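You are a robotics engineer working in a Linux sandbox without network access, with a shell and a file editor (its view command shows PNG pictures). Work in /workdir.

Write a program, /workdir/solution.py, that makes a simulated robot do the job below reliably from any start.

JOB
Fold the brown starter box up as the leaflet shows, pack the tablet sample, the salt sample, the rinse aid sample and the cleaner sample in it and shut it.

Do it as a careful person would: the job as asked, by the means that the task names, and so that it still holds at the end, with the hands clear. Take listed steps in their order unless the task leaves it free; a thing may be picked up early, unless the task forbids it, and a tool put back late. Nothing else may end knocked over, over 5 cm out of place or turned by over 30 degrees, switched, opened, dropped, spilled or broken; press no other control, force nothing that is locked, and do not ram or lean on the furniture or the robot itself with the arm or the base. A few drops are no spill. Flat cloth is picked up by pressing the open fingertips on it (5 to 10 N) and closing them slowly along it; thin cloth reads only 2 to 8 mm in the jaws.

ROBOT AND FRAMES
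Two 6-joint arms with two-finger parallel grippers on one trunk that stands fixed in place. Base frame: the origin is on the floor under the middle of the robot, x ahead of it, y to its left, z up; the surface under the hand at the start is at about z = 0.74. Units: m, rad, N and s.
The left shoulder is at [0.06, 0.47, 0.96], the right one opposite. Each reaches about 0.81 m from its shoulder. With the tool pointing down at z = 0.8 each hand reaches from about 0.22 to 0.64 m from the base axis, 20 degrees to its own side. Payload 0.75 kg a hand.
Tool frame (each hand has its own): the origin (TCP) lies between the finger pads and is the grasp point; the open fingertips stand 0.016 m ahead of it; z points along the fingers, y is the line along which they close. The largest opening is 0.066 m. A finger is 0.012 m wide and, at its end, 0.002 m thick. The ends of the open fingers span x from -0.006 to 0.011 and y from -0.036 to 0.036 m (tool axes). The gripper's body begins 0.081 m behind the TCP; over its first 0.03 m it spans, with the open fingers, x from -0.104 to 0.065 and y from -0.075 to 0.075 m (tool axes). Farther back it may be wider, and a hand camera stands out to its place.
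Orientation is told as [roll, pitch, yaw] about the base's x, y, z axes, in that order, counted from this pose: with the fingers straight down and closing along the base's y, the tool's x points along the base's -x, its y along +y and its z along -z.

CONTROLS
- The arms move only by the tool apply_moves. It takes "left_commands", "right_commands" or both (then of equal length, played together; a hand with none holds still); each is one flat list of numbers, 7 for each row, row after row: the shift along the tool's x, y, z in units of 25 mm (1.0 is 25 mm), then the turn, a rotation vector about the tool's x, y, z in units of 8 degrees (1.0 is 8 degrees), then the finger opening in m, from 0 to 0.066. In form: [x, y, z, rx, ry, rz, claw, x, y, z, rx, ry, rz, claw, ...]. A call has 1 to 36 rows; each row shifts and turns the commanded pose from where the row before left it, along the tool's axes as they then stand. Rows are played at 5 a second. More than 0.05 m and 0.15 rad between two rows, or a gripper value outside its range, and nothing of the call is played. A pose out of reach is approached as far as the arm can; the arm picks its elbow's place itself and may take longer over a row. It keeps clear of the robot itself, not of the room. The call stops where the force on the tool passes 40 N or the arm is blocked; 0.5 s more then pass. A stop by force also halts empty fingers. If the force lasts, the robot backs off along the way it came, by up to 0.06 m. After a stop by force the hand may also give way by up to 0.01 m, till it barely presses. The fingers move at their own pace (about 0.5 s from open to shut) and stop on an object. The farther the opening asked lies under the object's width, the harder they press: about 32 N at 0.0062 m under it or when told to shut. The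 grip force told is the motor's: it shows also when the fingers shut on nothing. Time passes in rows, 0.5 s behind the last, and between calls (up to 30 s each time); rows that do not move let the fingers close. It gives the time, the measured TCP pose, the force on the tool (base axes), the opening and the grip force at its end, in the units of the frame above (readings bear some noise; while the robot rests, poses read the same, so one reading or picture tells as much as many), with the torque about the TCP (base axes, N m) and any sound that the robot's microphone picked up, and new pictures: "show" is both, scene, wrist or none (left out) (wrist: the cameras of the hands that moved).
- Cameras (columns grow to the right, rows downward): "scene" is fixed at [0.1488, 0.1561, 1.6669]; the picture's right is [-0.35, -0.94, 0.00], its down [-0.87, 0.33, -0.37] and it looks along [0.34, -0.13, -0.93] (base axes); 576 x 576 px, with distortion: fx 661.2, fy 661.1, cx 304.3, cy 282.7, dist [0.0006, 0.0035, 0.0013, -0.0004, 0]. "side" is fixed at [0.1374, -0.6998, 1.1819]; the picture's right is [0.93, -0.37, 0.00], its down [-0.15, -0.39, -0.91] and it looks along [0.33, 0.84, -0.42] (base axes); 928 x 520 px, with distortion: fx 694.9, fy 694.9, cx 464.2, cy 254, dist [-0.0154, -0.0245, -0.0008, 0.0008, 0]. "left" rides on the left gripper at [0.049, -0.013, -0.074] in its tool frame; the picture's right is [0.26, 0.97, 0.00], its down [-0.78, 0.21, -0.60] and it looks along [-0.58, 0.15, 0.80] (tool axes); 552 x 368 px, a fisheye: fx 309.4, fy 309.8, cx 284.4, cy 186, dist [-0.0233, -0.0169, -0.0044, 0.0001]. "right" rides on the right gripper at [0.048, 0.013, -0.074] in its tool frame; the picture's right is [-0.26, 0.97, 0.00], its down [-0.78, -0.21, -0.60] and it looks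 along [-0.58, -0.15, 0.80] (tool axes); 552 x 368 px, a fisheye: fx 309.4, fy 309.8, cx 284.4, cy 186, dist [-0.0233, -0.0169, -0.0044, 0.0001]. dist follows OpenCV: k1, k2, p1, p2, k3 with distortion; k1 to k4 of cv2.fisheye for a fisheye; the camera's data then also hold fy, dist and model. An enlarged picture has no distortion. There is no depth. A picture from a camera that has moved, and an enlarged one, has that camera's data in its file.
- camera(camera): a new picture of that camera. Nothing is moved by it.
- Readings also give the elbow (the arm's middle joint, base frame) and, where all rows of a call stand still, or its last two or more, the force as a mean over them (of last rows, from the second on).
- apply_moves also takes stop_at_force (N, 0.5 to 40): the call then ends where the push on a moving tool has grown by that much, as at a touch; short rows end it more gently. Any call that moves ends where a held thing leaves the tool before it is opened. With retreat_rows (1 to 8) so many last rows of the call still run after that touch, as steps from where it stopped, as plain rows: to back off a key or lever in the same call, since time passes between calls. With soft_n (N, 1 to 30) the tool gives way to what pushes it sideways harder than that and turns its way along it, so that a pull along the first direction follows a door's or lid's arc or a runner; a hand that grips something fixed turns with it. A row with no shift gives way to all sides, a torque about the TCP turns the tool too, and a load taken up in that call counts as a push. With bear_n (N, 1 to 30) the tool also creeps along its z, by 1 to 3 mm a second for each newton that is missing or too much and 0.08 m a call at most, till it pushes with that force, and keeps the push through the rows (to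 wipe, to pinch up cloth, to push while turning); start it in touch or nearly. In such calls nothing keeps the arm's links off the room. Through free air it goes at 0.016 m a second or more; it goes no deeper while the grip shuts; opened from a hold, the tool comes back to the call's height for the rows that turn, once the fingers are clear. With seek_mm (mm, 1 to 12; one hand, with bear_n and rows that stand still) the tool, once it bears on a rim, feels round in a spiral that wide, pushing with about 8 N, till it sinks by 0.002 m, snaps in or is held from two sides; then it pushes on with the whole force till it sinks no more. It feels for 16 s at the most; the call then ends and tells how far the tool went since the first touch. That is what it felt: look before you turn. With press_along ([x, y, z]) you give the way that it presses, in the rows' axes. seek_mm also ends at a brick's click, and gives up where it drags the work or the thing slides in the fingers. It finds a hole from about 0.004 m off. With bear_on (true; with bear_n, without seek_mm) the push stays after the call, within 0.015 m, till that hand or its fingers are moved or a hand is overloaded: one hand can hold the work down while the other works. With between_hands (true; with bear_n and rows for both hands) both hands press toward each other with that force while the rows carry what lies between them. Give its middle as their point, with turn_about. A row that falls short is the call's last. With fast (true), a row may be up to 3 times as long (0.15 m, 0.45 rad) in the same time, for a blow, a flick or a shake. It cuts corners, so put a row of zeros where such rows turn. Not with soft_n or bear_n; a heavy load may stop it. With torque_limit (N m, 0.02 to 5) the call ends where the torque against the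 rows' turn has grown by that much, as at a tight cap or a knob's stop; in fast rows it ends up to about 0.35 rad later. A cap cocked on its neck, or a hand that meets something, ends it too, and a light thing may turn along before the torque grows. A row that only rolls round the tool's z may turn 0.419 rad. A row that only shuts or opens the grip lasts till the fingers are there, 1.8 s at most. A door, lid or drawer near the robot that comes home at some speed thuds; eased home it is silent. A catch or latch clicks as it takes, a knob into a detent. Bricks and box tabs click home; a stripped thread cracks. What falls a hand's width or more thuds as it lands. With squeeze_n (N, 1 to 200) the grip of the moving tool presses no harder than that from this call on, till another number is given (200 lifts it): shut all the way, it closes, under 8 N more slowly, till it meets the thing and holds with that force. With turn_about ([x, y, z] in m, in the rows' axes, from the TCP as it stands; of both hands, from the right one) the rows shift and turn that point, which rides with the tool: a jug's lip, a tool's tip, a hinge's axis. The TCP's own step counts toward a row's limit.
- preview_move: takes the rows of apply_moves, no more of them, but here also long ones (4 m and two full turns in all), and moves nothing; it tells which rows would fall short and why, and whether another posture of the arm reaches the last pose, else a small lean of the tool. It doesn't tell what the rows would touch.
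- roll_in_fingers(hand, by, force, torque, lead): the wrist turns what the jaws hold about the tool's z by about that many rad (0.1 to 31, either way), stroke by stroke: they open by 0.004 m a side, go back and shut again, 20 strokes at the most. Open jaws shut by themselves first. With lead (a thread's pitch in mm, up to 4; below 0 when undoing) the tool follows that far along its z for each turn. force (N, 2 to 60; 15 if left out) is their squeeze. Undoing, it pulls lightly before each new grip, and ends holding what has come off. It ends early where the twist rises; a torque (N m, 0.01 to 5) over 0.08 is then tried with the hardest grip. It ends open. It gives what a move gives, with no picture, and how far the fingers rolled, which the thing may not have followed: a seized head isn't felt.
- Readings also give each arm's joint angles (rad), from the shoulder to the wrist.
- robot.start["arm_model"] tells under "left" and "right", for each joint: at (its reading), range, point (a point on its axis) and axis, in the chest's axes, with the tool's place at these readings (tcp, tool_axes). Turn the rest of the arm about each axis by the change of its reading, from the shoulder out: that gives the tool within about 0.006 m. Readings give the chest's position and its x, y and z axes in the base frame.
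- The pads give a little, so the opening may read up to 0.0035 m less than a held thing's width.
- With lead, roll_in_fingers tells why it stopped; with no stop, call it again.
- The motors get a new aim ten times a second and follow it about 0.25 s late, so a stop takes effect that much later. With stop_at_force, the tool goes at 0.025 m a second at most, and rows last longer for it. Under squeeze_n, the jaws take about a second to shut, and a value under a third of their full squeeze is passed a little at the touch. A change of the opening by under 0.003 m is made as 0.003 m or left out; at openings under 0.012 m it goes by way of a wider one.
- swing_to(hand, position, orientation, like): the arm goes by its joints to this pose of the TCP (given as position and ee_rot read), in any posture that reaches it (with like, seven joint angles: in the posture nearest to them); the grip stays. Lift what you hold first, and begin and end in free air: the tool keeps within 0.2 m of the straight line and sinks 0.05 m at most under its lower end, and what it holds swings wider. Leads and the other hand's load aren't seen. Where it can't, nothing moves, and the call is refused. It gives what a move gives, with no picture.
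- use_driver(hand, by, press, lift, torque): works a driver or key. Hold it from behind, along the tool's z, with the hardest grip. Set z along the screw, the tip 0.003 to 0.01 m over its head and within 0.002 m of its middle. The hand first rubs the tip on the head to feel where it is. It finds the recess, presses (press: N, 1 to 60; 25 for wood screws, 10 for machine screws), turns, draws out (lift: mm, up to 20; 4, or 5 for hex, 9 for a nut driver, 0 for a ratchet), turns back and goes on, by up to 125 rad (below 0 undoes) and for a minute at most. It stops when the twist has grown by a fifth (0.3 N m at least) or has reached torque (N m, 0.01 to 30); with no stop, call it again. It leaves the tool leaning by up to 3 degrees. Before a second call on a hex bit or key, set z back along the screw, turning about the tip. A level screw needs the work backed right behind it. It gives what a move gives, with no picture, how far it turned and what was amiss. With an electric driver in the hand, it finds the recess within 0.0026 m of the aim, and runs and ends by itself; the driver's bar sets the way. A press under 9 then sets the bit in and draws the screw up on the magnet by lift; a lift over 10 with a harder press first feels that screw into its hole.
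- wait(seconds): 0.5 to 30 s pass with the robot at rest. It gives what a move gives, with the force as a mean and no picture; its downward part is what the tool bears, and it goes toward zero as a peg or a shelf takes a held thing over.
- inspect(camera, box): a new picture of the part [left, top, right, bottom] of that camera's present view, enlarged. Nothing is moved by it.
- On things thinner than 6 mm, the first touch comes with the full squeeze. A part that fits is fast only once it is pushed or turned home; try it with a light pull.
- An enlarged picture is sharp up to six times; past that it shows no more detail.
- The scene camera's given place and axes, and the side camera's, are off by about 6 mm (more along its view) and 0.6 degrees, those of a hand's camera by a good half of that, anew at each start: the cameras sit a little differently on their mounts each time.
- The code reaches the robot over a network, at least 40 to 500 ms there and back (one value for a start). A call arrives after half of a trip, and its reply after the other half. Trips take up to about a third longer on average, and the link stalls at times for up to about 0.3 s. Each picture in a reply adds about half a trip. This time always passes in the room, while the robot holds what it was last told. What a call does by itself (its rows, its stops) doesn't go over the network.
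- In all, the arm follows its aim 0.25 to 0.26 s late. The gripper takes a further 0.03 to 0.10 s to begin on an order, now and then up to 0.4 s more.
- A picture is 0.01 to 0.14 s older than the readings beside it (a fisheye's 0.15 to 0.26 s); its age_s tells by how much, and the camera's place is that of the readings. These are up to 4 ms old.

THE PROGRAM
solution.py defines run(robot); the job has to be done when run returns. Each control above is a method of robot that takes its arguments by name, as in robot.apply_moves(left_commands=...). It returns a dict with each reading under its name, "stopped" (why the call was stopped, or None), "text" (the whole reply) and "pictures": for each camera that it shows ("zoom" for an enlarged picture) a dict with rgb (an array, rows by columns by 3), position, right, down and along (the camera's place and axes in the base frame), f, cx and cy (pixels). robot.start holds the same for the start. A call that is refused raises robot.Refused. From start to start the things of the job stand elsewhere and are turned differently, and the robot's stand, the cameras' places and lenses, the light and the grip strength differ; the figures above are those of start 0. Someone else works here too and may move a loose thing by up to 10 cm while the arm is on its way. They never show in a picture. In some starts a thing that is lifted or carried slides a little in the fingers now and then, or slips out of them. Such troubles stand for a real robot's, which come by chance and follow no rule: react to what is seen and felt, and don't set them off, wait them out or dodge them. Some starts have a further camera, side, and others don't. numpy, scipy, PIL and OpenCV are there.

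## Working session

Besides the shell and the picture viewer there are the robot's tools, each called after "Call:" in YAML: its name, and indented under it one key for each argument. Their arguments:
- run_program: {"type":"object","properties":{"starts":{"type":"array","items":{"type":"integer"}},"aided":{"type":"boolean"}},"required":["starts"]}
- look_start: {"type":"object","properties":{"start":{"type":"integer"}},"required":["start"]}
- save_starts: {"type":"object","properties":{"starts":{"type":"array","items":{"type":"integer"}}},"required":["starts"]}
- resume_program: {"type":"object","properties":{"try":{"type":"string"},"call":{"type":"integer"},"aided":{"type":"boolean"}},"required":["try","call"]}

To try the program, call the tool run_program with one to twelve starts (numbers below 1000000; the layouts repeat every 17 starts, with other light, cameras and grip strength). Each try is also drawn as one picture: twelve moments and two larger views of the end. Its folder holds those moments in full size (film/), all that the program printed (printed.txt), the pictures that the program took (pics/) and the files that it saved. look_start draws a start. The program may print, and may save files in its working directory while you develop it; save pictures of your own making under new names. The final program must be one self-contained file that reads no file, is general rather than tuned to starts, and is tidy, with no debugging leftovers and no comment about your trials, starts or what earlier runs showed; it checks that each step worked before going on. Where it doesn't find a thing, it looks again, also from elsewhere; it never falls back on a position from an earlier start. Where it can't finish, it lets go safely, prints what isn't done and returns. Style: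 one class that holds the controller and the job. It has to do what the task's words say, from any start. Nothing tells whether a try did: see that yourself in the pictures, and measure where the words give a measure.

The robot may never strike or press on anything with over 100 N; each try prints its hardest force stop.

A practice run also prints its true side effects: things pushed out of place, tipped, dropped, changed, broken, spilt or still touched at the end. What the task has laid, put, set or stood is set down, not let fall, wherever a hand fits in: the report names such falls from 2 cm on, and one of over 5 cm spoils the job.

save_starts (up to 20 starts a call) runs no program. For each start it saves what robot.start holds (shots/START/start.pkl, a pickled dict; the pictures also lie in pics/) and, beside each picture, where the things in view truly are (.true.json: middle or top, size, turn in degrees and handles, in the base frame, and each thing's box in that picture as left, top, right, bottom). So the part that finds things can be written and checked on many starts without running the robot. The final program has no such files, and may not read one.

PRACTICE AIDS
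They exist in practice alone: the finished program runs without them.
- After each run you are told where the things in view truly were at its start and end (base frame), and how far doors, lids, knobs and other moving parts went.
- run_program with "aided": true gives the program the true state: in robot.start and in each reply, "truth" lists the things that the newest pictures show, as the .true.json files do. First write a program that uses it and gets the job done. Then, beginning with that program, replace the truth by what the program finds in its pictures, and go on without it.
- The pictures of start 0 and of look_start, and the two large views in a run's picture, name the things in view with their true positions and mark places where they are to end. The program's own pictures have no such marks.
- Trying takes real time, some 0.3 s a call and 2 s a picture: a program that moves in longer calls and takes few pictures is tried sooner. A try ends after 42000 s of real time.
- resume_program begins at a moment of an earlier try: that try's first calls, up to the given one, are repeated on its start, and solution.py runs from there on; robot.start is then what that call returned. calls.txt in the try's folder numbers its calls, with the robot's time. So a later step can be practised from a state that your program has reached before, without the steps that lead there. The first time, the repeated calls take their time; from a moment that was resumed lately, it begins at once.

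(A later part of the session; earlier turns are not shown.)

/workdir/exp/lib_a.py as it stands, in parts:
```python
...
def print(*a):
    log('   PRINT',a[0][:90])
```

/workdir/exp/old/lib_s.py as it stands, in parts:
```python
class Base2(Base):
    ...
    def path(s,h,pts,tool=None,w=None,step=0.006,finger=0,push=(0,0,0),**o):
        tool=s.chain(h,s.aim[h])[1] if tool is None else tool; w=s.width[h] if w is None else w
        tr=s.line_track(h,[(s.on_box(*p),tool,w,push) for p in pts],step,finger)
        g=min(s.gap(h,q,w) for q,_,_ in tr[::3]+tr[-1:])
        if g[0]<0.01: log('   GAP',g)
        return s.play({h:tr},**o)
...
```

View /workdir/runs/126_start1036/film.png

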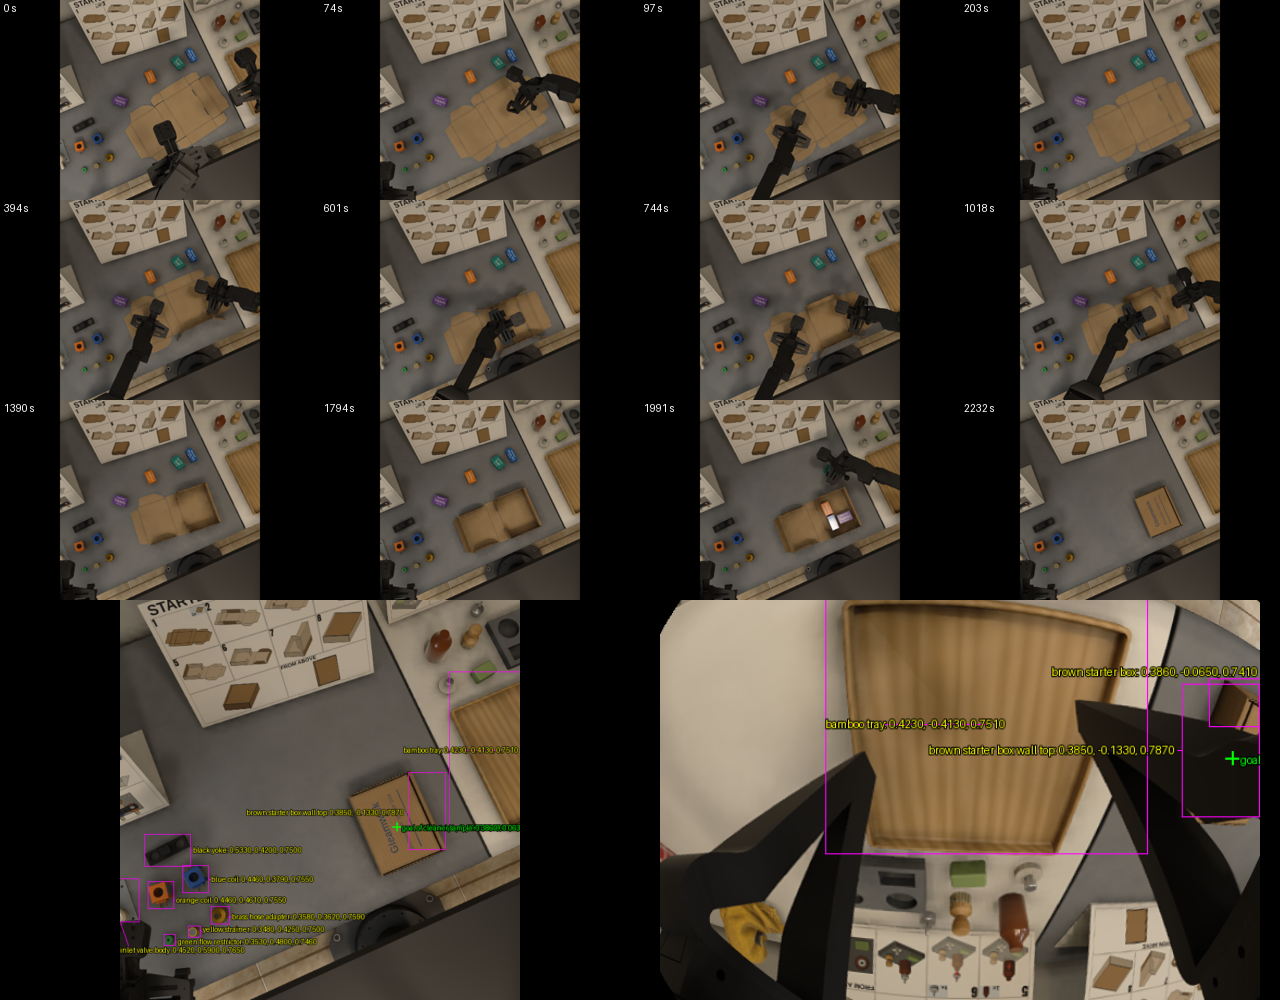

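View /workdir/runs/126_start1035/film.png

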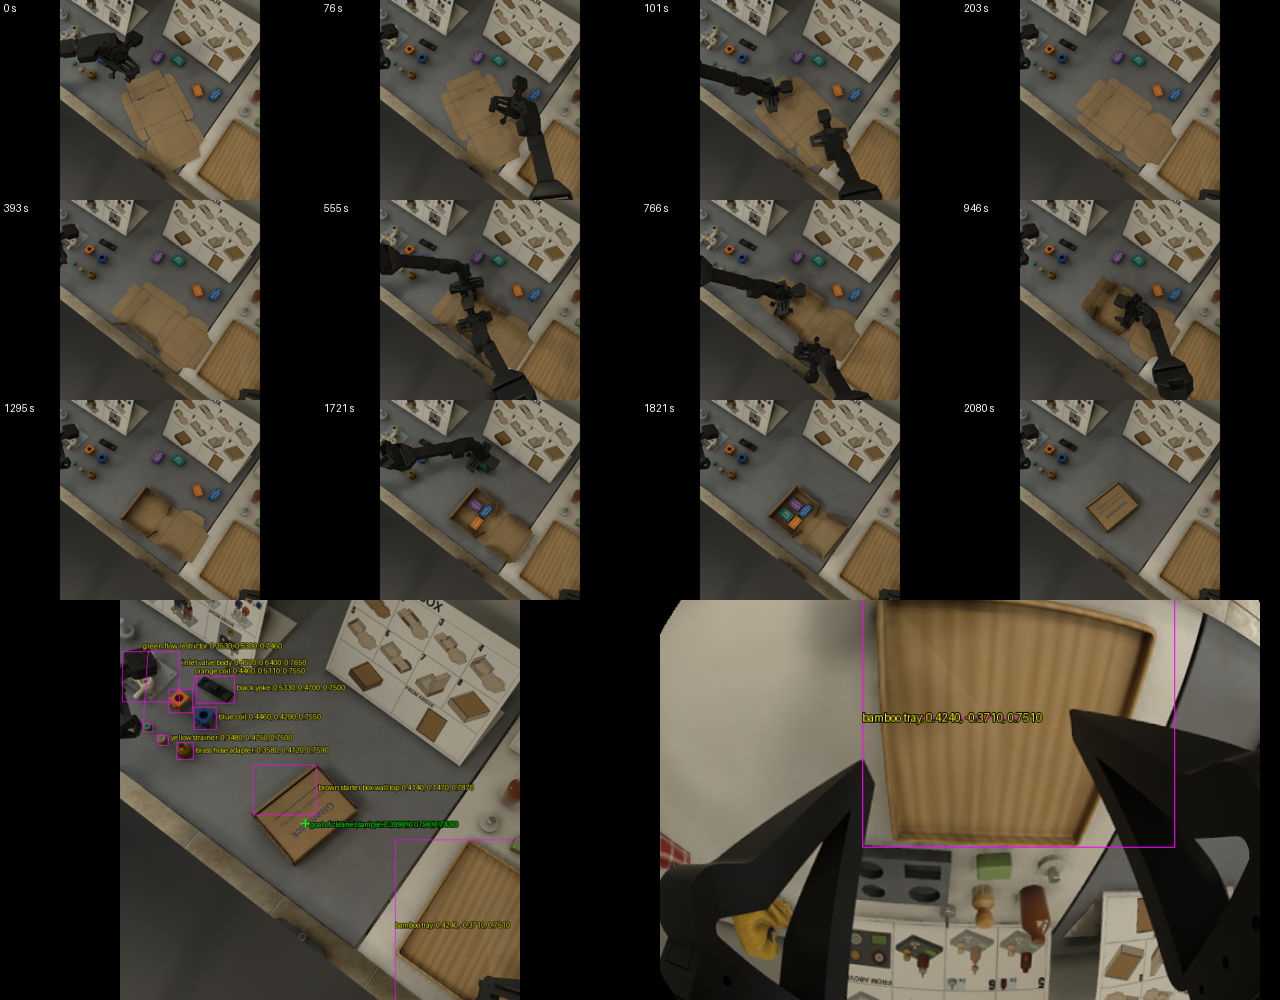

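```bash
cd /workdir; export OMP_NUM_THREADS=1; for d in runs/126_*; do echo "$d: $(ls $d/pics | grep png | tail -4 | tr '\n' ' ')"; done
python3 - <<'E'
from PIL import Image
import glob
print(Image.open(sorted(glob.glob('runs/126_start1030/film/*.png'))[-1]).size)
E
cat runs/126_start1030/pics/$(ls runs/126_start1030/pics | grep json | tail -1)
echo; grep -n -i "left the tool\|stopped" runs/126_start1036/calls.txt | cut -c1-220 | head; head -3 runs/126_start1036/calls.txt | cut -c1-200
```

```text
runs/126_start1030: 981_zoom.png 987_right.png 996_zoom.png 997_zoom.png 
runs/126_start1031: 938_zoom.png 964_zoom.png 968_left.png 974_right.png 
runs/126_start1032: 980_zoom.png 986_left.png 995_zoom.png 996_zoom.png 
runs/126_start1033: 976_scene.png 983_right.png 995_zoom.png 996_zoom.png 
runs/126_start1034: 984_zoom.png 991_right.png 997_zoom.png 998_zoom.png 
runs/126_start1035: 976_right.png 988_zoom.png 989_zoom.png 996_right.png 
runs/126_start1036: 938_zoom.png 942_left.png 947_right.png 972_zoom.png 
runs/126_start1037: 994_zoom.png 995_zoom.png 996_zoom.png 997_scene.png 
runs/126_start1038: 976_right.png 984_zoom.png 985_zoom.png 991_right.png 
runs/126_start1039: 977_zoom.png 984_left.png 998_zoom.png 999_zoom.png 
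(640, 400)
{"position": [0.2492, 0.0304, 1.8498], "right": [-0.1787, -0.9839, 0.0], "down": [-0.9531, 0.1731, -0.2483], "along": [0.2443, -0.0444, -0.9687], "f": 1383.8, "cx": 226.8, "cy": 126.9, "age_s": 0.029}
1 2.0 s swing_to
2 3.9 s swing_to
3 4.1 s camera
```

```bash
cd /workdir; export OMP_NUM_THREADS=1; python3 - <<'E'
from PIL import Image, ImageDraw
import glob, os, json, numpy as np
ends={1030:(.388,.052),1031:(.395,.057),1032:(.389,.057),1033:(.392,.061),1034:(.378,.07),1035:(.4,.08),1036:(.386,-.065),1037:(.394,.061),1038:(.383,.062),1039:(.372,.082)}
S=380
sheet=Image.new('RGB',(S*4,S*3))
for k,(s,xy) in enumerate(ends.items()):
    fs=sorted(glob.glob(f'runs/126_start{s}/pics/*.png'),key=lambda f:int(os.path.basename(f).split('_')[0]))
    print(s,[os.path.basename(f) for f in fs[-4:]])
    f=[f for f in fs if 'zoom' in f][-1]
    im=Image.open(f).convert('RGB'); im.thumbnail((S,S)); 
    ImageDraw.Draw(im).text((4,4),f'{s} {os.path.basename(f)}',fill=(255,255,0))
    sheet.paste(im,((k%4)*S,(k//4)*S))
sheet.save('view/ends126.png')
E
```

```text
1030 ['1152_right.png', '1195_zoom.png', '1199_left.png', '1205_right.png']
1031 ['1264_right.png', '1304_zoom.png', '1308_left.png', '1314_right.png']
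1032 ['1099_right.png', '1141_zoom.png', '1145_left.png', '1151_right.png']
1033 ['1094_right.png', '1138_zoom.png', '1142_left.png', '1148_right.png']
1034 ['1111_right.png', '1154_zoom.png', '1158_left.png', '1164_right.png']
1035 ['1219_right.png', '1264_zoom.png', '1268_left.png', '1274_right.png']
1036 ['1242_right.png', '1282_zoom.png', '1286_left.png', '1292_right.png']
1037 ['1182_zoom.png', '1183_zoom.png', '1187_left.png', '1193_right.png']
1038 ['1130_right.png', '1171_zoom.png', '1175_left.png', '1181_right.png']
1039 ['1095_right.png', '1140_zoom.png', '1144_left.png', '1150_right.png']
```

View /workdir/view/ends126.png

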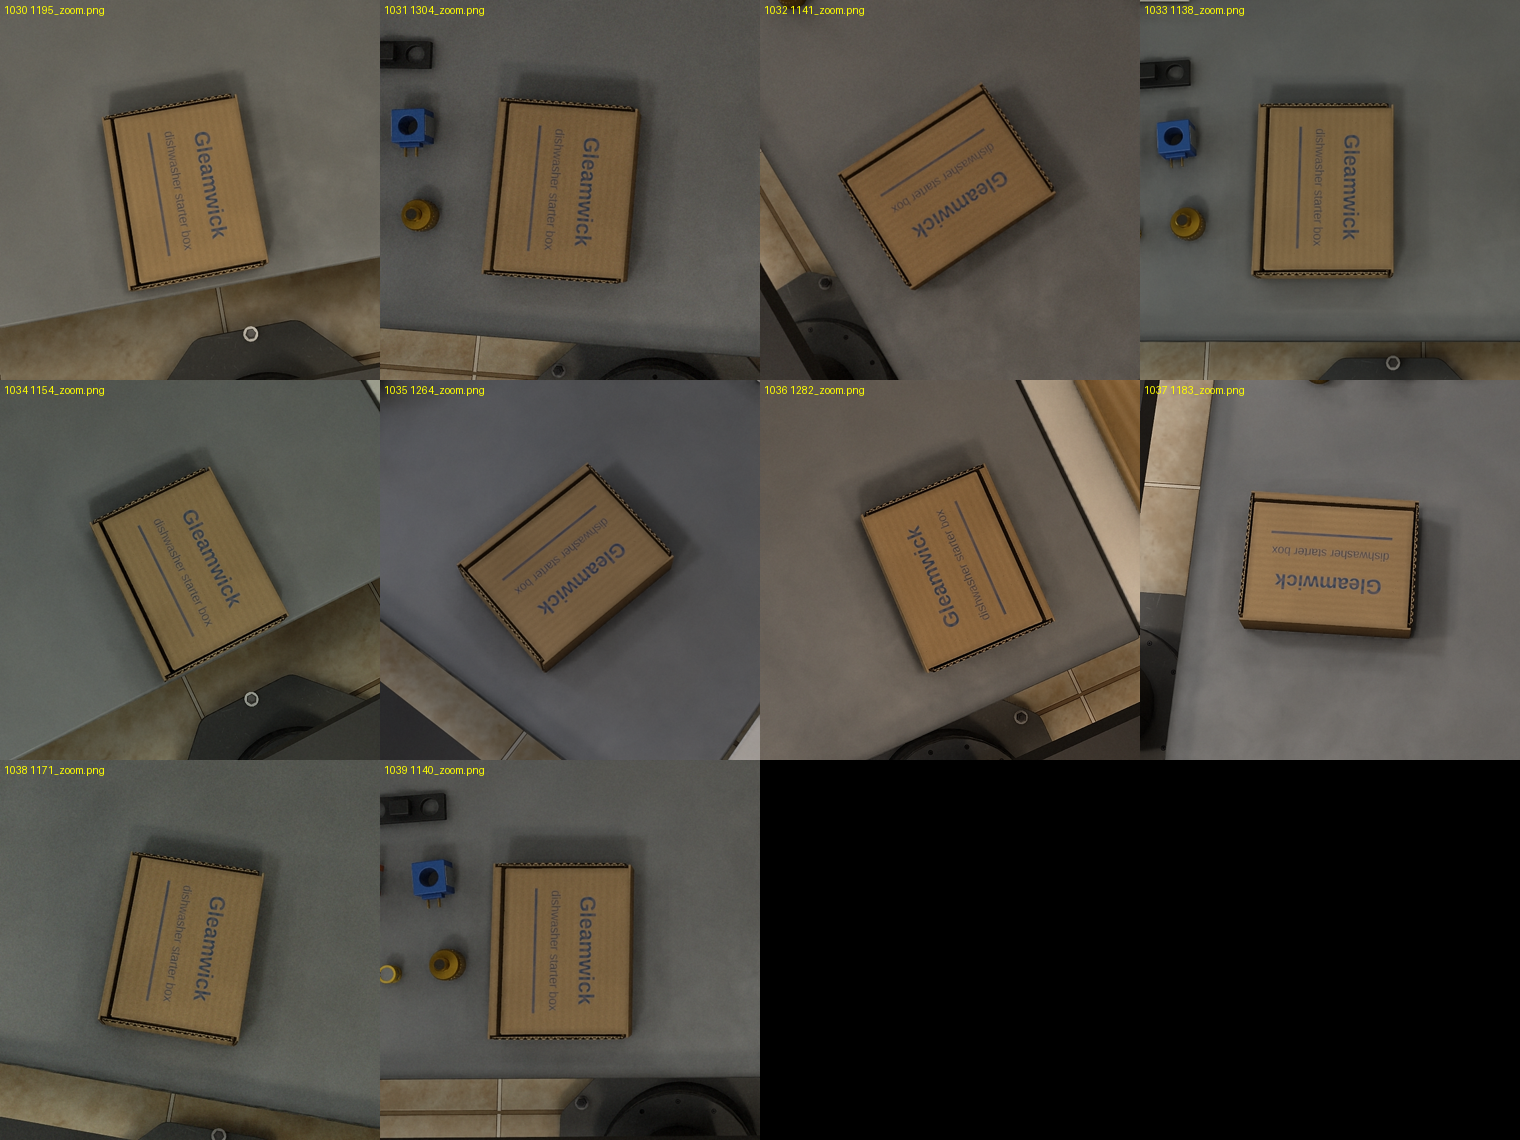

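Call:
run_program:
  starts: [1040,1041,1042,1043,1044,1046,1062]
  aided: false

```text
start 1040: the program ran to its end; ended at 2044 s after 1171 calls; force stops 1, the hardest at 40 N; side effects: none; picture: runs/127_start1040/film.png
truly, at the start (base frame, m): brown starter box middle [0.395, -0.025, 0.741], turned 179.0 degrees; tablet sample middle [0.606, -0.083, 0.749], turned 175.0 degrees; brown starter box inside top [0.395, -0.026, 0.743], turned 179.0 degrees; salt sample middle [0.604, 0.042, 0.749], turned -166.0 degrees; rinse aid sample middle [0.677, -0.167, 0.749], turned -104.0 degrees; cleaner sample middle [0.595, -0.258, 0.749], turned 136.0 degrees; brown starter box lid flap middle [0.391, -0.292, 0.741], turned to 0.0 degrees (shut 90.0, open 0.0); brown starter box lid middle [0.392, -0.208, 0.741], turned to -0.0 degrees (shut 90.0, open 0.0); brown starter box right lid wing middle [0.288, -0.209, 0.741], turned to 0.0 degrees (shut 90.0, open 0.0); brown starter box left lid wing middle [0.496, -0.212, 0.741], turned to 0.0 degrees (shut 90.0, open 0.0); brown starter box back wall middle [0.393, -0.119, 0.741], turned to -0.0 degrees (shut 90.0, open 0.0); brown starter box right front ear middle [0.282, 0.074, 0.741], turned to -0.0 degrees (shut 90.0, open 0.0); brown starter box right back ear middle [0.28, -0.117, 0.741], turned to 0.0 degrees (shut 90.0, open 0.0); brown starter box left back ear middle [0.507, -0.12, 0.741], turned to 0.0 degrees (shut 90.0, open 0.0); brown starter box right side middle [0.28, -0.023, 0.741], turned to 0.0 degrees (shut 90.0, open 0.0); brown starter box front wall middle [0.396, 0.07, 0.741], turned to -0.0 degrees (shut 90.0, open 0.0)
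truly, at the end (base frame, m): brown starter box middle [0.389, 0.056, 0.741], turned -180.0 degrees; tablet sample middle [0.423, 0.079, 0.752], turned -92.0 degrees; brown starter box inside top [0.389, 0.054, 0.743], turned -180.0 degrees; salt sample middle [0.358, 0.077, 0.752], turned 91.0 degrees; rinse aid sample middle [0.422, 0.022, 0.752], turned -180.0 degrees; cleaner sample middle [0.354, 0.021, 0.752], turned -179.0 degrees; green flow restrictor middle [0.353, 0.33, 0.746], turned -90.0 degrees; inlet valve body middle [0.452, 0.44, 0.765], turned -90.0 degrees; yellow strainer middle [0.348, 0.275, 0.75], turned -90.0 degrees; orange coil middle [0.446, 0.311, 0.755], turned -95.0 degrees; bamboo tray middle [0.423, -0.563, 0.751], turned -90.0 degrees; brass hose adapter middle [0.358, 0.212, 0.759], turned -90.0 degrees; blue coil middle [0.446, 0.229, 0.755], turned -83.0 degrees; black yoke middle [0.533, 0.27, 0.75], turned -86.0 degrees; brown starter box wall top middle [0.389, 0.125, 0.787], turned to 78.1 degrees (shut 90.0, open 0.0); brown starter box right front ear middle [0.325, 0.124, 0.765], turned to 89.6 degrees (shut 90.0, open 0.0)
truly, parts that move: brown starter box lid flap turns from 90 (shut) to 0 (open) degrees: 0 at the start, 0 to 112.8 on the way, 87.6 at the end; brown starter box lid turns from 90 (shut) to 0 (open) degrees: -0 at the start, -2.7 to 91.8 on the way, 91.8 at the end; brown starter box right lid wing turns from 90 (shut) to 0 (open) degrees: 0 at the start, 0 to 168.6 on the way, 98.5 at the end; brown starter box left lid wing turns from 90 (shut) to 0 (open) degrees: 0 at the start, 0 to 167 on the way, 99.2 at the end; brown starter box back wall turns from 90 (shut) to 0 (open) degrees: -0 at the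 start, -3.8 to 90.6 on the way, 87.2 at the end; brown starter box right front ear turns from 90 (shut) to 0 (open) degrees: -0 at the start, -27.9 to 136.9 on the way, 89.6 at the end; brown starter box right back ear turns from 90 (shut) to 0 (open) degrees: 0 at the start, -27.9 to 138.3 on the way, 89.4 at the end; brown starter box left back ear turns from 90 (shut) to 0 (open) degrees: 0 at the start, -27.2 to 142 on the way, 89.3 at the end
turning the ears in: stopped in row 6 (right hand): the force on the tool passed its limit at 40 N (the readings are from after the stop)
The box is folded, packed and shut.

start 1041: the program ran to its end; ended at 2023 s after 1186 calls; force stops 0; side effects: none; picture: runs/127_start1041/film.png
truly, at the start (base frame, m): brown starter box middle [0.368, -0.049, 0.741], turned 151.0 degrees; tablet sample middle [0.554, 0.244, 0.749], turned 157.0 degrees; brown starter box inside top [0.367, -0.05, 0.743], turned 151.0 degrees; salt sample middle [0.619, 0.115, 0.749], turned 91.0 degrees; rinse aid sample middle [0.547, -0.094, 0.749], turned 59.0 degrees; cleaner sample middle [0.665, -0.121, 0.749], turned 89.0 degrees; brown starter box back wall middle [0.322, -0.131, 0.741], turned to -0.0 degrees (shut 90.0, open 0.0); brown starter box lid middle [0.28, -0.209, 0.741], turned to 0.0 degrees (shut 90.0, open 0.0); brown starter box right front ear middle [0.315, 0.091, 0.741], turned to -0.0 degrees (shut 90.0, open 0.0); brown starter box left back ear middle [0.423, -0.186, 0.741], turned to 0.0 degrees (shut 90.0, open 0.0); brown starter box right back ear middle [0.223, -0.076, 0.741], turned to 0.0 degrees (shut 90.0, open 0.0); brown starter box left lid wing middle [0.369, -0.262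, 0.741], turned to 0.0 degrees (shut 90.0, open 0.0); brown starter box right lid wing middle [0.187, -0.162, 0.741], turned to 0.0 degrees (shut 90.0, open 0.0); brown starter box inner wall middle [0.438, 0.079, 0.741], turned to 0.0 degrees (shut 90.0, open 0.0); brown starter box wall top middle [0.426, 0.057, 0.741], turned to 0.0 degrees (shut 90.0, open 0.0); brown starter box lid flap middle [0.239, -0.283, 0.741], turned to 0.0 degrees (shut 90.0, open 0.0)
truly, at the end (base frame, m): brown starter box middle [0.391, 0.055, 0.741], turned 180.0 degrees; tablet sample middle [0.427, 0.081, 0.752], turned 90.0 degrees; brown starter box inside top [0.391, 0.053, 0.743], turned 180.0 degrees; salt sample middle [0.358, 0.079, 0.752], turned 90.0 degrees; rinse aid sample middle [0.423, 0.018, 0.752], turned 0.0 degrees; cleaner sample middle [0.355, 0.018, 0.752], turned -180.0 degrees; green flow restrictor middle [0.353, 0.43, 0.746], turned -90.0 degrees; yellow strainer middle [0.348, 0.375, 0.75], turned -90.0 degrees; brass hose adapter middle [0.358, 0.312, 0.759], turned -90.0 degrees; bamboo tray middle [0.423, -0.463, 0.751], turned -90.0 degrees; orange coil middle [0.446, 0.411, 0.755], turned -95.0 degrees; blue coil middle [0.446, 0.329, 0.755], turned -83.0 degrees; inlet valve body middle [0.452, 0.54, 0.765], turned -90.0 degrees; black yoke middle [0.533, 0.37, 0.75], turned -86.0 degrees; steel plunger middle [0.433, 0.688, 0.765], turned -90.0 degrees; brown starter box wall top middle [0.391, 0.124, 0.787], turned to 80.3 degrees (shut 90.0, open 0.0)
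truly, parts that move: brown starter box back wall turns from 90 (shut) to 0 (open) degrees: -0 at the start, -3 to 90.6 on the way, 87.1 at the end; brown starter box lid turns from 90 (shut) to 0 (open) degrees: 0 at the start, -1.1 to 91.5 on the way, 91.5 at the end; brown starter box right front ear turns from 90 (shut) to 0 (open) degrees: -0 at the start, -74.8 to 134.7 on the way, 89.6 at the end; brown starter box left back ear turns from 90 (shut) to 0 (open) degrees: 0 at the start, -27.2 to 140.5 on the way, 89.3 at the end; brown starter box right back ear turns from 90 (shut) to 0 (open) degrees: 0 at the start, -74.7 to 133.5 on the way, 89.3 at the end; brown starter box left lid wing turns from 90 (shut) to 0 (open) degrees: 0 at the start, 0 to 172 on the way, 102.1 at the end; brown starter box right lid wing turns from 90 (shut) to 0 (open) degrees: 0 at the start, 0 to 157 on the way, 92.1 at the end; brown starter box inner wall turns from 90 (shut) to 0 (open) degrees: 0 at the start, -1.4 to 109.6 on the way, 98.6 at the end
The box is folded, packed and shut.

start 1042: the program ran to its end; ended at 2681 s after 1236 calls; force stops 1, the hardest at 46 N; side effects: none; picture: runs/127_start1042/film.png
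truly, at the start (base frame, m): brown starter box middle [0.378, -0.123, 0.741], turned -1.0 degrees; tablet sample middle [0.614, 0.151, 0.749], turned -50.0 degrees; brown starter box inside top [0.378, -0.122, 0.743], turned -1.0 degrees; salt sample middle [0.561, 0.038, 0.749], turned -157.0 degrees; rinse aid sample middle [0.602, -0.102, 0.749], turned -140.0 degrees; cleaner sample middle [0.658, -0.312, 0.749], turned -125.0 degrees; brown starter box lid middle [0.38, 0.06, 0.741], turned to 0.0 degrees (shut 90.0, open 0.0); brown starter box left lid wing middle [0.276, 0.064, 0.741], turned to 0.0 degrees (shut 90.0, open 0.0); brown starter box front wall middle [0.377, -0.218, 0.741], turned to -0.0 degrees (shut 90.0, open 0.0); brown starter box wall top middle [0.376, -0.244, 0.741], turned to -0.0 degrees (shut 90.0, open 0.0); brown starter box lid flap middle [0.38, 0.144, 0.741], turned to 0.0 degrees (shut 90.0, open 0.0); brown starter box inner wall middle [0.376, -0.269, 0.741], turned to 0.0 degrees (shut 90.0, open 0.0); brown starter box back wall middle [0.379, -0.029, 0.741], turned to -0.0 degrees (shut 90.0, open 0.0); brass hose adapter middle [0.358, 0.212, 0.759], turned -90.0 degrees; brown starter box left back ear middle [0.265, -0.029, 0.741], turned to 0.0 degrees (shut 90.0, open 0.0); brown starter box right front ear middle [0.491, -0.221, 0.741], turned to -0.0 degrees (shut 90.0, open 0.0)
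truly, at the end (base frame, m): brown starter box middle [0.392, -0.095, 0.741], turned 2.0 degrees; tablet sample middle [0.366, -0.114, 0.752], turned -89.0 degrees; brown starter box inside top [0.392, -0.093, 0.743], turned 2.0 degrees; salt sample middle [0.422, -0.116, 0.752], turned 93.0 degrees; rinse aid sample middle [0.357, -0.06, 0.752], turned 1.0 degrees; cleaner sample middle [0.427, -0.059, 0.752], turned -179.0 degrees; green flow restrictor middle [0.353, 0.33, 0.746], turned -90.0 degrees; inlet valve body middle [0.452, 0.44, 0.765], turned -90.0 degrees; yellow strainer middle [0.348, 0.275, 0.75], turned -90.0 degrees; orange coil middle [0.446, 0.311, 0.755], turned -95.0 degrees; bamboo tray middle [0.423, -0.563, 0.751], turned -90.0 degrees; steel plunger middle [0.433, 0.588, 0.765], turned -90.0 degrees; brass hose adapter middle [0.358, 0.212, 0.759], turned -90.0 degrees; plunger block middle [0.433, 0.61, 0.748], turned -90.0 degrees; blue coil middle [0.446, 0.229, 0.755], turned -83.0 degrees; brown starter box left front ear middle [0.331, -0.165, 0.764], turned to 89.6 degrees (shut 90.0, open 0.0)
truly, parts that move: brown starter box lid turns from 90 (shut) to 0 (open) degrees: 0 at the start, -4.8 to 92.7 on the way, 92.7 at the end; brown starter box left lid wing turns from 90 (shut) to 0 (open) degrees: 0 at the start, 0 to 156 on the way, 90.9 at the end; brown starter box front wall turns from 90 (shut) to 0 (open) degrees: -0 at the start, -0 to 90.7 on the way, 89.4 at the end; brown starter box wall top turns from 90 (shut) to 0 (open) degrees: -0 at the start, -0 to 97.3 on the way, 83 at the end; brown starter box lid flap turns from 90 (shut) to 0 (open) degrees: 0 at the start, -0.1 to 110.8 on the way, 86.8 at the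 end; brown starter box inner wall turns from 90 (shut) to 0 (open) degrees: 0 at the start, -1.4 to 109.4 on the way, 96 at the end; brown starter box back wall turns from 90 (shut) to 0 (open) degrees: -0 at the start, -3.3 to 90.6 on the way, 87.2 at the end; brown starter box left back ear turns from 90 (shut) to 0 (open) degrees: 0 at the start, -54.3 to 137.6 on the way, 89.3 at the end
raising the lid's flap: stopped in row 10 (right hand): the force on the tool passed its limit at 46 N (the readings are from after the stop)
The box is folded, packed and shut.

start 1043: the program ran to its end; ended at 1984 s after 1121 calls; force stops 0; side effects: none; picture: runs/127_start1043/film.png
truly, at the start (base frame, m): brown starter box middle [0.399, 0.09, 0.741], turned 160.0 degrees; tablet sample middle [0.622, 0.137, 0.749], turned 44.0 degrees; brown starter box inside top [0.399, 0.089, 0.743], turned 160.0 degrees; salt sample middle [0.639, 0.243, 0.749], turned -158.0 degrees; rinse aid sample middle [0.593, -0.091, 0.749], turned 31.0 degrees; cleaner sample middle [0.556, -0.172, 0.749], turned 140.0 degrees; brown starter box front wall middle [0.432, 0.179, 0.741], turned to -0.0 degrees (shut 90.0, open 0.0); brown starter box right front ear middle [0.326, 0.221, 0.741], turned to -0.0 degrees (shut 90.0, open 0.0); brown starter box wall top middle [0.441, 0.203, 0.741], turned to -0.0 degrees (shut 90.0, open 0.0); brown starter box inner wall middle [0.45, 0.227, 0.741], turned to 0.0 degrees (shut 90.0, open 0.0); brown starter box right side middle [0.292, 0.13, 0.741], turned to 0.0 degrees (shut 90.0, open 0.0); brass hose adapter middle [0.358, 0.312, 0.759], turned -90.0 degrees; brown starter box lid middle [0.335, -0.082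, 0.741], turned to -0.0 degrees (shut 90.0, open 0.0); blue coil middle [0.446, 0.329, 0.755], turned -83.0 degrees; brown starter box lid flap middle [0.306, -0.161, 0.741], turned to 0.0 degrees (shut 90.0, open 0.0); brown starter box left lid wing middle [0.432, -0.12, 0.741], turned to 0.0 degrees (shut 90.0, open 0.0)
truly, at the end (base frame, m): brown starter box middle [0.388, 0.059, 0.741], turned -177.0 degrees; tablet sample middle [0.416, 0.084, 0.752], turned -88.0 degrees; brown starter box inside top [0.388, 0.057, 0.743], turned -177.0 degrees; salt sample middle [0.354, 0.076, 0.752], turned 93.0 degrees; rinse aid sample middle [0.425, 0.025, 0.752], turned 1.0 degrees; cleaner sample middle [0.355, 0.02, 0.752], turned -177.0 degrees; green flow restrictor middle [0.353, 0.43, 0.746], turned -90.0 degrees; yellow strainer middle [0.348, 0.375, 0.75], turned -90.0 degrees; brass hose adapter middle [0.358, 0.312, 0.759], turned -90.0 degrees; bamboo tray middle [0.423, -0.463, 0.751], turned -90.0 degrees; orange coil middle [0.446, 0.411, 0.755], turned -95.0 degrees; blue coil middle [0.446, 0.329, 0.755], turned -83.0 degrees; inlet valve body middle [0.452, 0.54, 0.765], turned -90.0 degrees; black yoke middle [0.533, 0.37, 0.75], turned -86.0 degrees; brown starter box wall top middle [0.385, 0.127, 0.787], turned to 80.5 degrees (shut 90.0, open 0.0); brown starter box right front ear middle [0.321, 0.124, 0.765], turned to 89.6 degrees (shut 90.0, open 0.0)
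truly, parts that move: brown starter box front wall turns from 90 (shut) to 0 (open) degrees: -0 at the start, -0 to 90.7 on the way, 89.4 at the end; brown starter box right front ear turns from 90 (shut) to 0 (open) degrees: -0 at the start, -71.9 to 133.6 on the way, 89.6 at the end; brown starter box wall top turns from 90 (shut) to 0 (open) degrees: -0 at the start, -0 to 97.7 on the way, 80.5 at the end; brown starter box inner wall turns from 90 (shut) to 0 (open) degrees: 0 at the start, -1.4 to 108.8 on the way, 98.5 at the end; brown starter box right side turns from 90 (shut) to 0 (open) degrees: 0 at the start, 0 to 158.6 on the way, 88.9 at the end; brown starter box lid turns from 90 (shut) to 0 (open) degrees: -0 at the start, -2.7 to 90.8 on the way, 90.8 at the end; brown starter box lid flap turns from 90 (shut) to 0 (open) degrees: 0 at the start, 0 to 109.4 on the way, 88.3 at the end; brown starter box left lid wing turns from 90 (shut) to 0 (open) degrees: 0 at the start, 0 to 172 on the way, 102 at the end
The box is folded, packed and shut.

start 1044: the program ran to its end; ended at 1812 s after 1034 calls; force stops 0; side effects: none; picture: runs/127_start1044/film.png
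truly, at the start (base frame, m): brown starter box middle [0.379, -0.05, 0.741], turned 162.0 degrees; tablet sample middle [0.583, 0.183, 0.749], turned 42.0 degrees; brown starter box inside top [0.379, -0.051, 0.743], turned 162.0 degrees; salt sample middle [0.56, -0.197, 0.749], turned 115.0 degrees; rinse aid sample middle [0.572, 0.077, 0.749], turned 102.0 degrees; cleaner sample middle [0.648, -0.222, 0.749], turned -134.0 degrees; brown starter box back wall middle [0.35, -0.139, 0.741], turned to -0.0 degrees (shut 90.0, open 0.0); brown starter box lid middle [0.323, -0.224, 0.741], turned to 0.0 degrees (shut 90.0, open 0.0); brown starter box left lid wing middle [0.421, -0.258, 0.741], turned to 0.0 degrees (shut 90.0, open 0.0); brown starter box left back ear middle [0.459, -0.174, 0.741], turned to 0.0 degrees (shut 90.0, open 0.0); brown starter box lid flap middle [0.298, -0.305, 0.741], turned to 0.0 degrees (shut 90.0, open 0.0); brown starter box right front ear middle [0.3, 0.077, 0.741], turned to -0.0 degrees (shut 90.0, open 0.0); brown starter box right lid wing middle [0.223, -0.195, 0.741], turned to 0.0 degrees (shut 90.0, open 0.0); brown starter box right back ear middle [0.242, -0.104, 0.741], turned to 0.0 degrees (shut 90.0, open 0.0); brown starter box inner wall middle [0.424, 0.089, 0.741], turned to 0.0 degrees (shut 90.0, open 0.0); brown starter box wall top middle [0.416, 0.065, 0.741], turned to -0.0 degrees (shut 90.0, open 0.0)
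truly, at the end (base frame, m): brown starter box middle [0.391, 0.05, 0.741], turned 179.0 degrees; tablet sample middle [0.421, 0.069, 0.752], turned 89.0 degrees; brown starter box inside top [0.391, 0.049, 0.743], turned 179.0 degrees; salt sample middle [0.359, 0.068, 0.752], turned 89.0 degrees; rinse aid sample middle [0.424, 0.013, 0.752], turned 179.0 degrees; cleaner sample middle [0.353, 0.014, 0.752], turned 177.0 degrees; green flow restrictor middle [0.353, 0.38, 0.746], turned -90.0 degrees; yellow strainer middle [0.348, 0.325, 0.75], turned -90.0 degrees; orange coil middle [0.446, 0.361, 0.755], turned -95.0 degrees; bamboo tray middle [0.423, -0.513, 0.751], turned -90.0 degrees; inlet valve body middle [0.452, 0.49, 0.765], turned -90.0 degrees; brass hose adapter middle [0.358, 0.262, 0.759], turned -90.0 degrees; blue coil middle [0.446, 0.279, 0.755], turned -83.0 degrees; black yoke middle [0.533, 0.32, 0.75], turned -86.0 degrees; brown starter box wall top middle [0.392, 0.119, 0.787], turned to 80.5 degrees (shut 90.0, open 0.0); brown starter box right front ear middle [0.329, 0.12, 0.764], turned to 89.6 degrees (shut 90.0, open 0.0)
truly, parts that move: brown starter box back wall turns from 90 (shut) to 0 (open) degrees: -0 at the start, -3.8 to 90.6 on the way, 87.2 at the end; brown starter box lid turns from 90 (shut) to 0 (open) degrees: 0 at the start, -3 to 91.9 on the way, 91.9 at the end; brown starter box left lid wing turns from 90 (shut) to 0 (open) degrees: 0 at the start, 0 to 172 on the way, 102.2 at the end; brown starter box left back ear turns from 90 (shut) to 0 (open) degrees: 0 at the start, -24.9 to 141.2 on the way, 89.3 at the end; brown starter box lid flap turns from 90 (shut) to 0 (open) degrees: 0 at the start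, 0 to 112.3 on the way, 87.5 at the end; brown starter box right front ear turns from 90 (shut) to 0 (open) degrees: -0 at the start, -50.7 to 132 on the way, 89.6 at the end; brown starter box right lid wing turns from 90 (shut) to 0 (open) degrees: 0 at the start, 0 to 156.5 on the way, 91.5 at the end; brown starter box right back ear turns from 90 (shut) to 0 (open) degrees: 0 at the start, -50.6 to 136.9 on the way, 89.4 at the end
The box is folded, packed and shut.

start 1046: the program ran to its end; ended at 1865 s after 1082 calls; force stops 0; side effects: none; picture: runs/127_start1046/film.png
truly, at the start (base frame, m): brown starter box middle [0.445, 0.059, 0.741], turned 27.0 degrees; tablet sample middle [0.657, 0.218, 0.749], turned 3.0 degrees; brown starter box inside top [0.444, 0.061, 0.743], turned 27.0 degrees; salt sample middle [0.657, 0.123, 0.749], turned 34.0 degrees; rinse aid sample middle [0.592, -0.12, 0.749], turned -135.0 degrees; cleaner sample middle [0.677, -0.156, 0.749], turned -76.0 degrees; brown starter box lid middle [0.362, 0.223, 0.741], turned to -0.0 degrees (shut 90.0, open 0.0); brown starter box back wall middle [0.402, 0.144, 0.741], turned to -0.0 degrees (shut 90.0, open 0.0); brown starter box left front ear middle [0.386, -0.078, 0.741], turned to -0.0 degrees (shut 90.0, open 0.0); brown starter box lid flap middle [0.324, 0.299, 0.741], turned to 0.0 degrees (shut 90.0, open 0.0); brown starter box left lid wing middle [0.268, 0.179, 0.741], turned to 0.0 degrees (shut 90.0, open 0.0); brown starter box right lid wing middle [0.454, 0.272, 0.741], turned to 0.0 degrees (shut 90.0, open 0.0); brass hose adapter middle [0.408, 0.362, 0.759], turned -90.0 degrees; brown starter box left back ear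 middle [0.301, 0.092, 0.741], turned to 0.0 degrees (shut 90.0, open 0.0); brown starter box right back ear middle [0.504, 0.194, 0.741], turned to 0.0 degrees (shut 90.0, open 0.0); brown starter box inner wall middle [0.51, -0.071, 0.741], turned to 0.0 degrees (shut 90.0, open 0.0)
truly, at the end (base frame, m): brown starter box middle [0.385, -0.058, 0.741], turned -1.0 degrees; tablet sample middle [0.356, -0.078, 0.752], turned -91.0 degrees; brown starter box inside top [0.385, -0.056, 0.743], turned -1.0 degrees; salt sample middle [0.416, -0.079, 0.752], turned -91.0 degrees; rinse aid sample middle [0.349, -0.023, 0.752], turned -2.0 degrees; cleaner sample middle [0.416, -0.024, 0.752], turned 179.0 degrees; yellow strainer middle [0.398, 0.425, 0.75], turned -90.0 degrees; brass hose adapter middle [0.408, 0.362, 0.759], turned -90.0 degrees; green flow restrictor middle [0.403, 0.48, 0.746], turned -90.0 degrees; bamboo tray middle [0.473, -0.413, 0.751], turned -90.0 degrees; orange coil middle [0.495, 0.461, 0.755], turned -95.0 degrees; blue coil middle [0.495, 0.379, 0.755], turned -83.0 degrees; inlet valve body middle [0.502, 0.59, 0.765], turned -90.0 degrees; black yoke middle [0.583, 0.42, 0.75], turned -86.0 degrees; brown starter box wall top middle [0.384, -0.126, 0.787], turned to 83.2 degrees (shut 90.0, open 0.0); brown starter box left front ear middle [0.321, -0.125, 0.764], turned to 89.6 degrees (shut 90.0, open 0.0)
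truly, parts that move: brown starter box lid turns from 90 (shut) to 0 (open) degrees: -0 at the start, -2.8 to 92.3 on the way, 92.3 at the end; brown starter box back wall turns from 90 (shut) to 0 (open) degrees: -0 at the start, -2.9 to 90.6 on the way, 87.3 at the end; brown starter box left front ear turns from 90 (shut) to 0 (open) degrees: -0 at the start, -37.8 to 131.7 on the way, 89.6 at the end; brown starter box lid flap turns from 90 (shut) to 0 (open) degrees: 0 at the start, 0 to 111.9 on the way, 87.2 at the end; brown starter box left lid wing turns from 90 (shut) to 0 (open) degrees: 0 at the start, 0 to 153.2 on the way, 90.8 at the end; brown starter box right lid wing turns from 90 (shut) to 0 (open) degrees: 0 at the start, 0 to 172 on the way, 102.3 at the end; brown starter box left back ear turns from 90 (shut) to 0 (open) degrees: 0 at the start, -37.7 to 135.1 on the way, 89.4 at the end; brown starter box right back ear turns from 90 (shut) to 0 (open) degrees: 0 at the start, -34.9 to 140.6 on the way, 89.3 at the end
The box is folded, packed and shut.

start 1062: the program ran to its end; ended at 2016 s after 1086 calls; force stops 0; side effects: none; picture: runs/127_start1062/film.png
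truly, at the start (base frame, m): brown starter box middle [0.368, -0.008, 0.741], turned -156.0 degrees; tablet sample middle [0.673, -0.125, 0.749], turned 150.0 degrees; brown starter box inside top [0.368, -0.01, 0.743], turned -156.0 degrees; salt sample middle [0.525, 0.195, 0.749], turned 36.0 degrees; rinse aid sample middle [0.59, -0.015, 0.749], turned -23.0 degrees; cleaner sample middle [0.63, -0.212, 0.749], turned -139.0 degrees; brown starter box right lid wing middle [0.348, -0.22, 0.741], turned to 0.0 degrees (shut 90.0, open 0.0); brown starter box wall top middle [0.319, 0.102, 0.741], turned to -0.0 degrees (shut 90.0, open 0.0); brown starter box front wall middle [0.329, 0.078, 0.741], turned to -0.0 degrees (shut 90.0, open 0.0); brown starter box inner wall middle [0.309, 0.125, 0.741], turned to 0.0 degrees (shut 90.0, open 0.0); brown starter box lid middle [0.442, -0.176, 0.741], turned to 0.0 degrees (shut 90.0, open 0.0); brown starter box right back ear middle [0.301, -0.14, 0.741], turned to 0.0 degrees (shut 90.0, open 0.0); brown starter box back wall middle [0.406, -0.094, 0.741], turned to -0.0 degrees (shut 90.0, open 0.0); brown starter box left front ear middle [0.433, 0.127, 0.741], turned to -0.0 degrees (shut 90.0, open 0.0); brown starter box lid flap middle [0.476, -0.253, 0.741], turned to 0.0 degrees (shut 90.0, open 0.0); brown starter box right front ear middle [0.224, 0.034, 0.741], turned to -0.0 degrees (shut 90.0, open 0.0)
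truly, at the end (base frame, m): brown starter box middle [0.394, 0.057, 0.741], turned 180.0 degrees; tablet sample middle [0.426, 0.079, 0.752], turned -92.0 degrees; brown starter box inside top [0.394, 0.056, 0.743], turned 180.0 degrees; salt sample middle [0.36, 0.081, 0.752], turned 90.0 degrees; rinse aid sample middle [0.428, 0.021, 0.752], turned -3.0 degrees; cleaner sample middle [0.357, 0.023, 0.752], turned 179.0 degrees; green flow restrictor middle [0.353, 0.43, 0.746], turned -90.0 degrees; yellow strainer middle [0.348, 0.375, 0.75], turned -90.0 degrees; brass hose adapter middle [0.358, 0.312, 0.759], turned -90.0 degrees; bamboo tray middle [0.423, -0.463, 0.751], turned -90.0 degrees; orange coil middle [0.446, 0.411, 0.755], turned -95.0 degrees; blue coil middle [0.446, 0.329, 0.755], turned -83.0 degrees; inlet valve body middle [0.452, 0.54, 0.765], turned -90.0 degrees; black yoke middle [0.533, 0.37, 0.75], turned -86.0 degrees; steel plunger middle [0.433, 0.688, 0.765], turned -90.0 degrees; brown starter box wall top middle [0.394, 0.126, 0.787], turned to 80.9 degrees (shut 90.0, open 0.0)
truly, parts that move: brown starter box right lid wing turns from 90 (shut) to 0 (open) degrees: 0 at the start, 0 to 155.6 on the way, 90.2 at the end; brown starter box wall top turns from 90 (shut) to 0 (open) degrees: -0 at the start, -0 to 97.8 on the way, 80.9 at the end; brown starter box front wall turns from 90 (shut) to 0 (open) degrees: -0 at the start, -0 to 90.7 on the way, 89.4 at the end; brown starter box inner wall turns from 90 (shut) to 0 (open) degrees: 0 at the start, 0 to 109 on the way, 98.1 at the end; brown starter box lid turns from 90 (shut) to 0 (open) degrees: 0 at the start, -1.6 to 92.6 on the way, 92.6 at the end; brown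 starter box right back ear turns from 90 (shut) to 0 (open) degrees: 0 at the start, -27.9 to 142.2 on the way, 89.5 at the end; brown starter box back wall turns from 90 (shut) to 0 (open) degrees: -0 at the start, -3.5 to 90.6 on the way, 87.2 at the end; brown starter box left front ear turns from 90 (shut) to 0 (open) degrees: -0 at the start, -28.9 to 131.9 on the way, 89.6 at the end
The box is folded, packed and shut.
```

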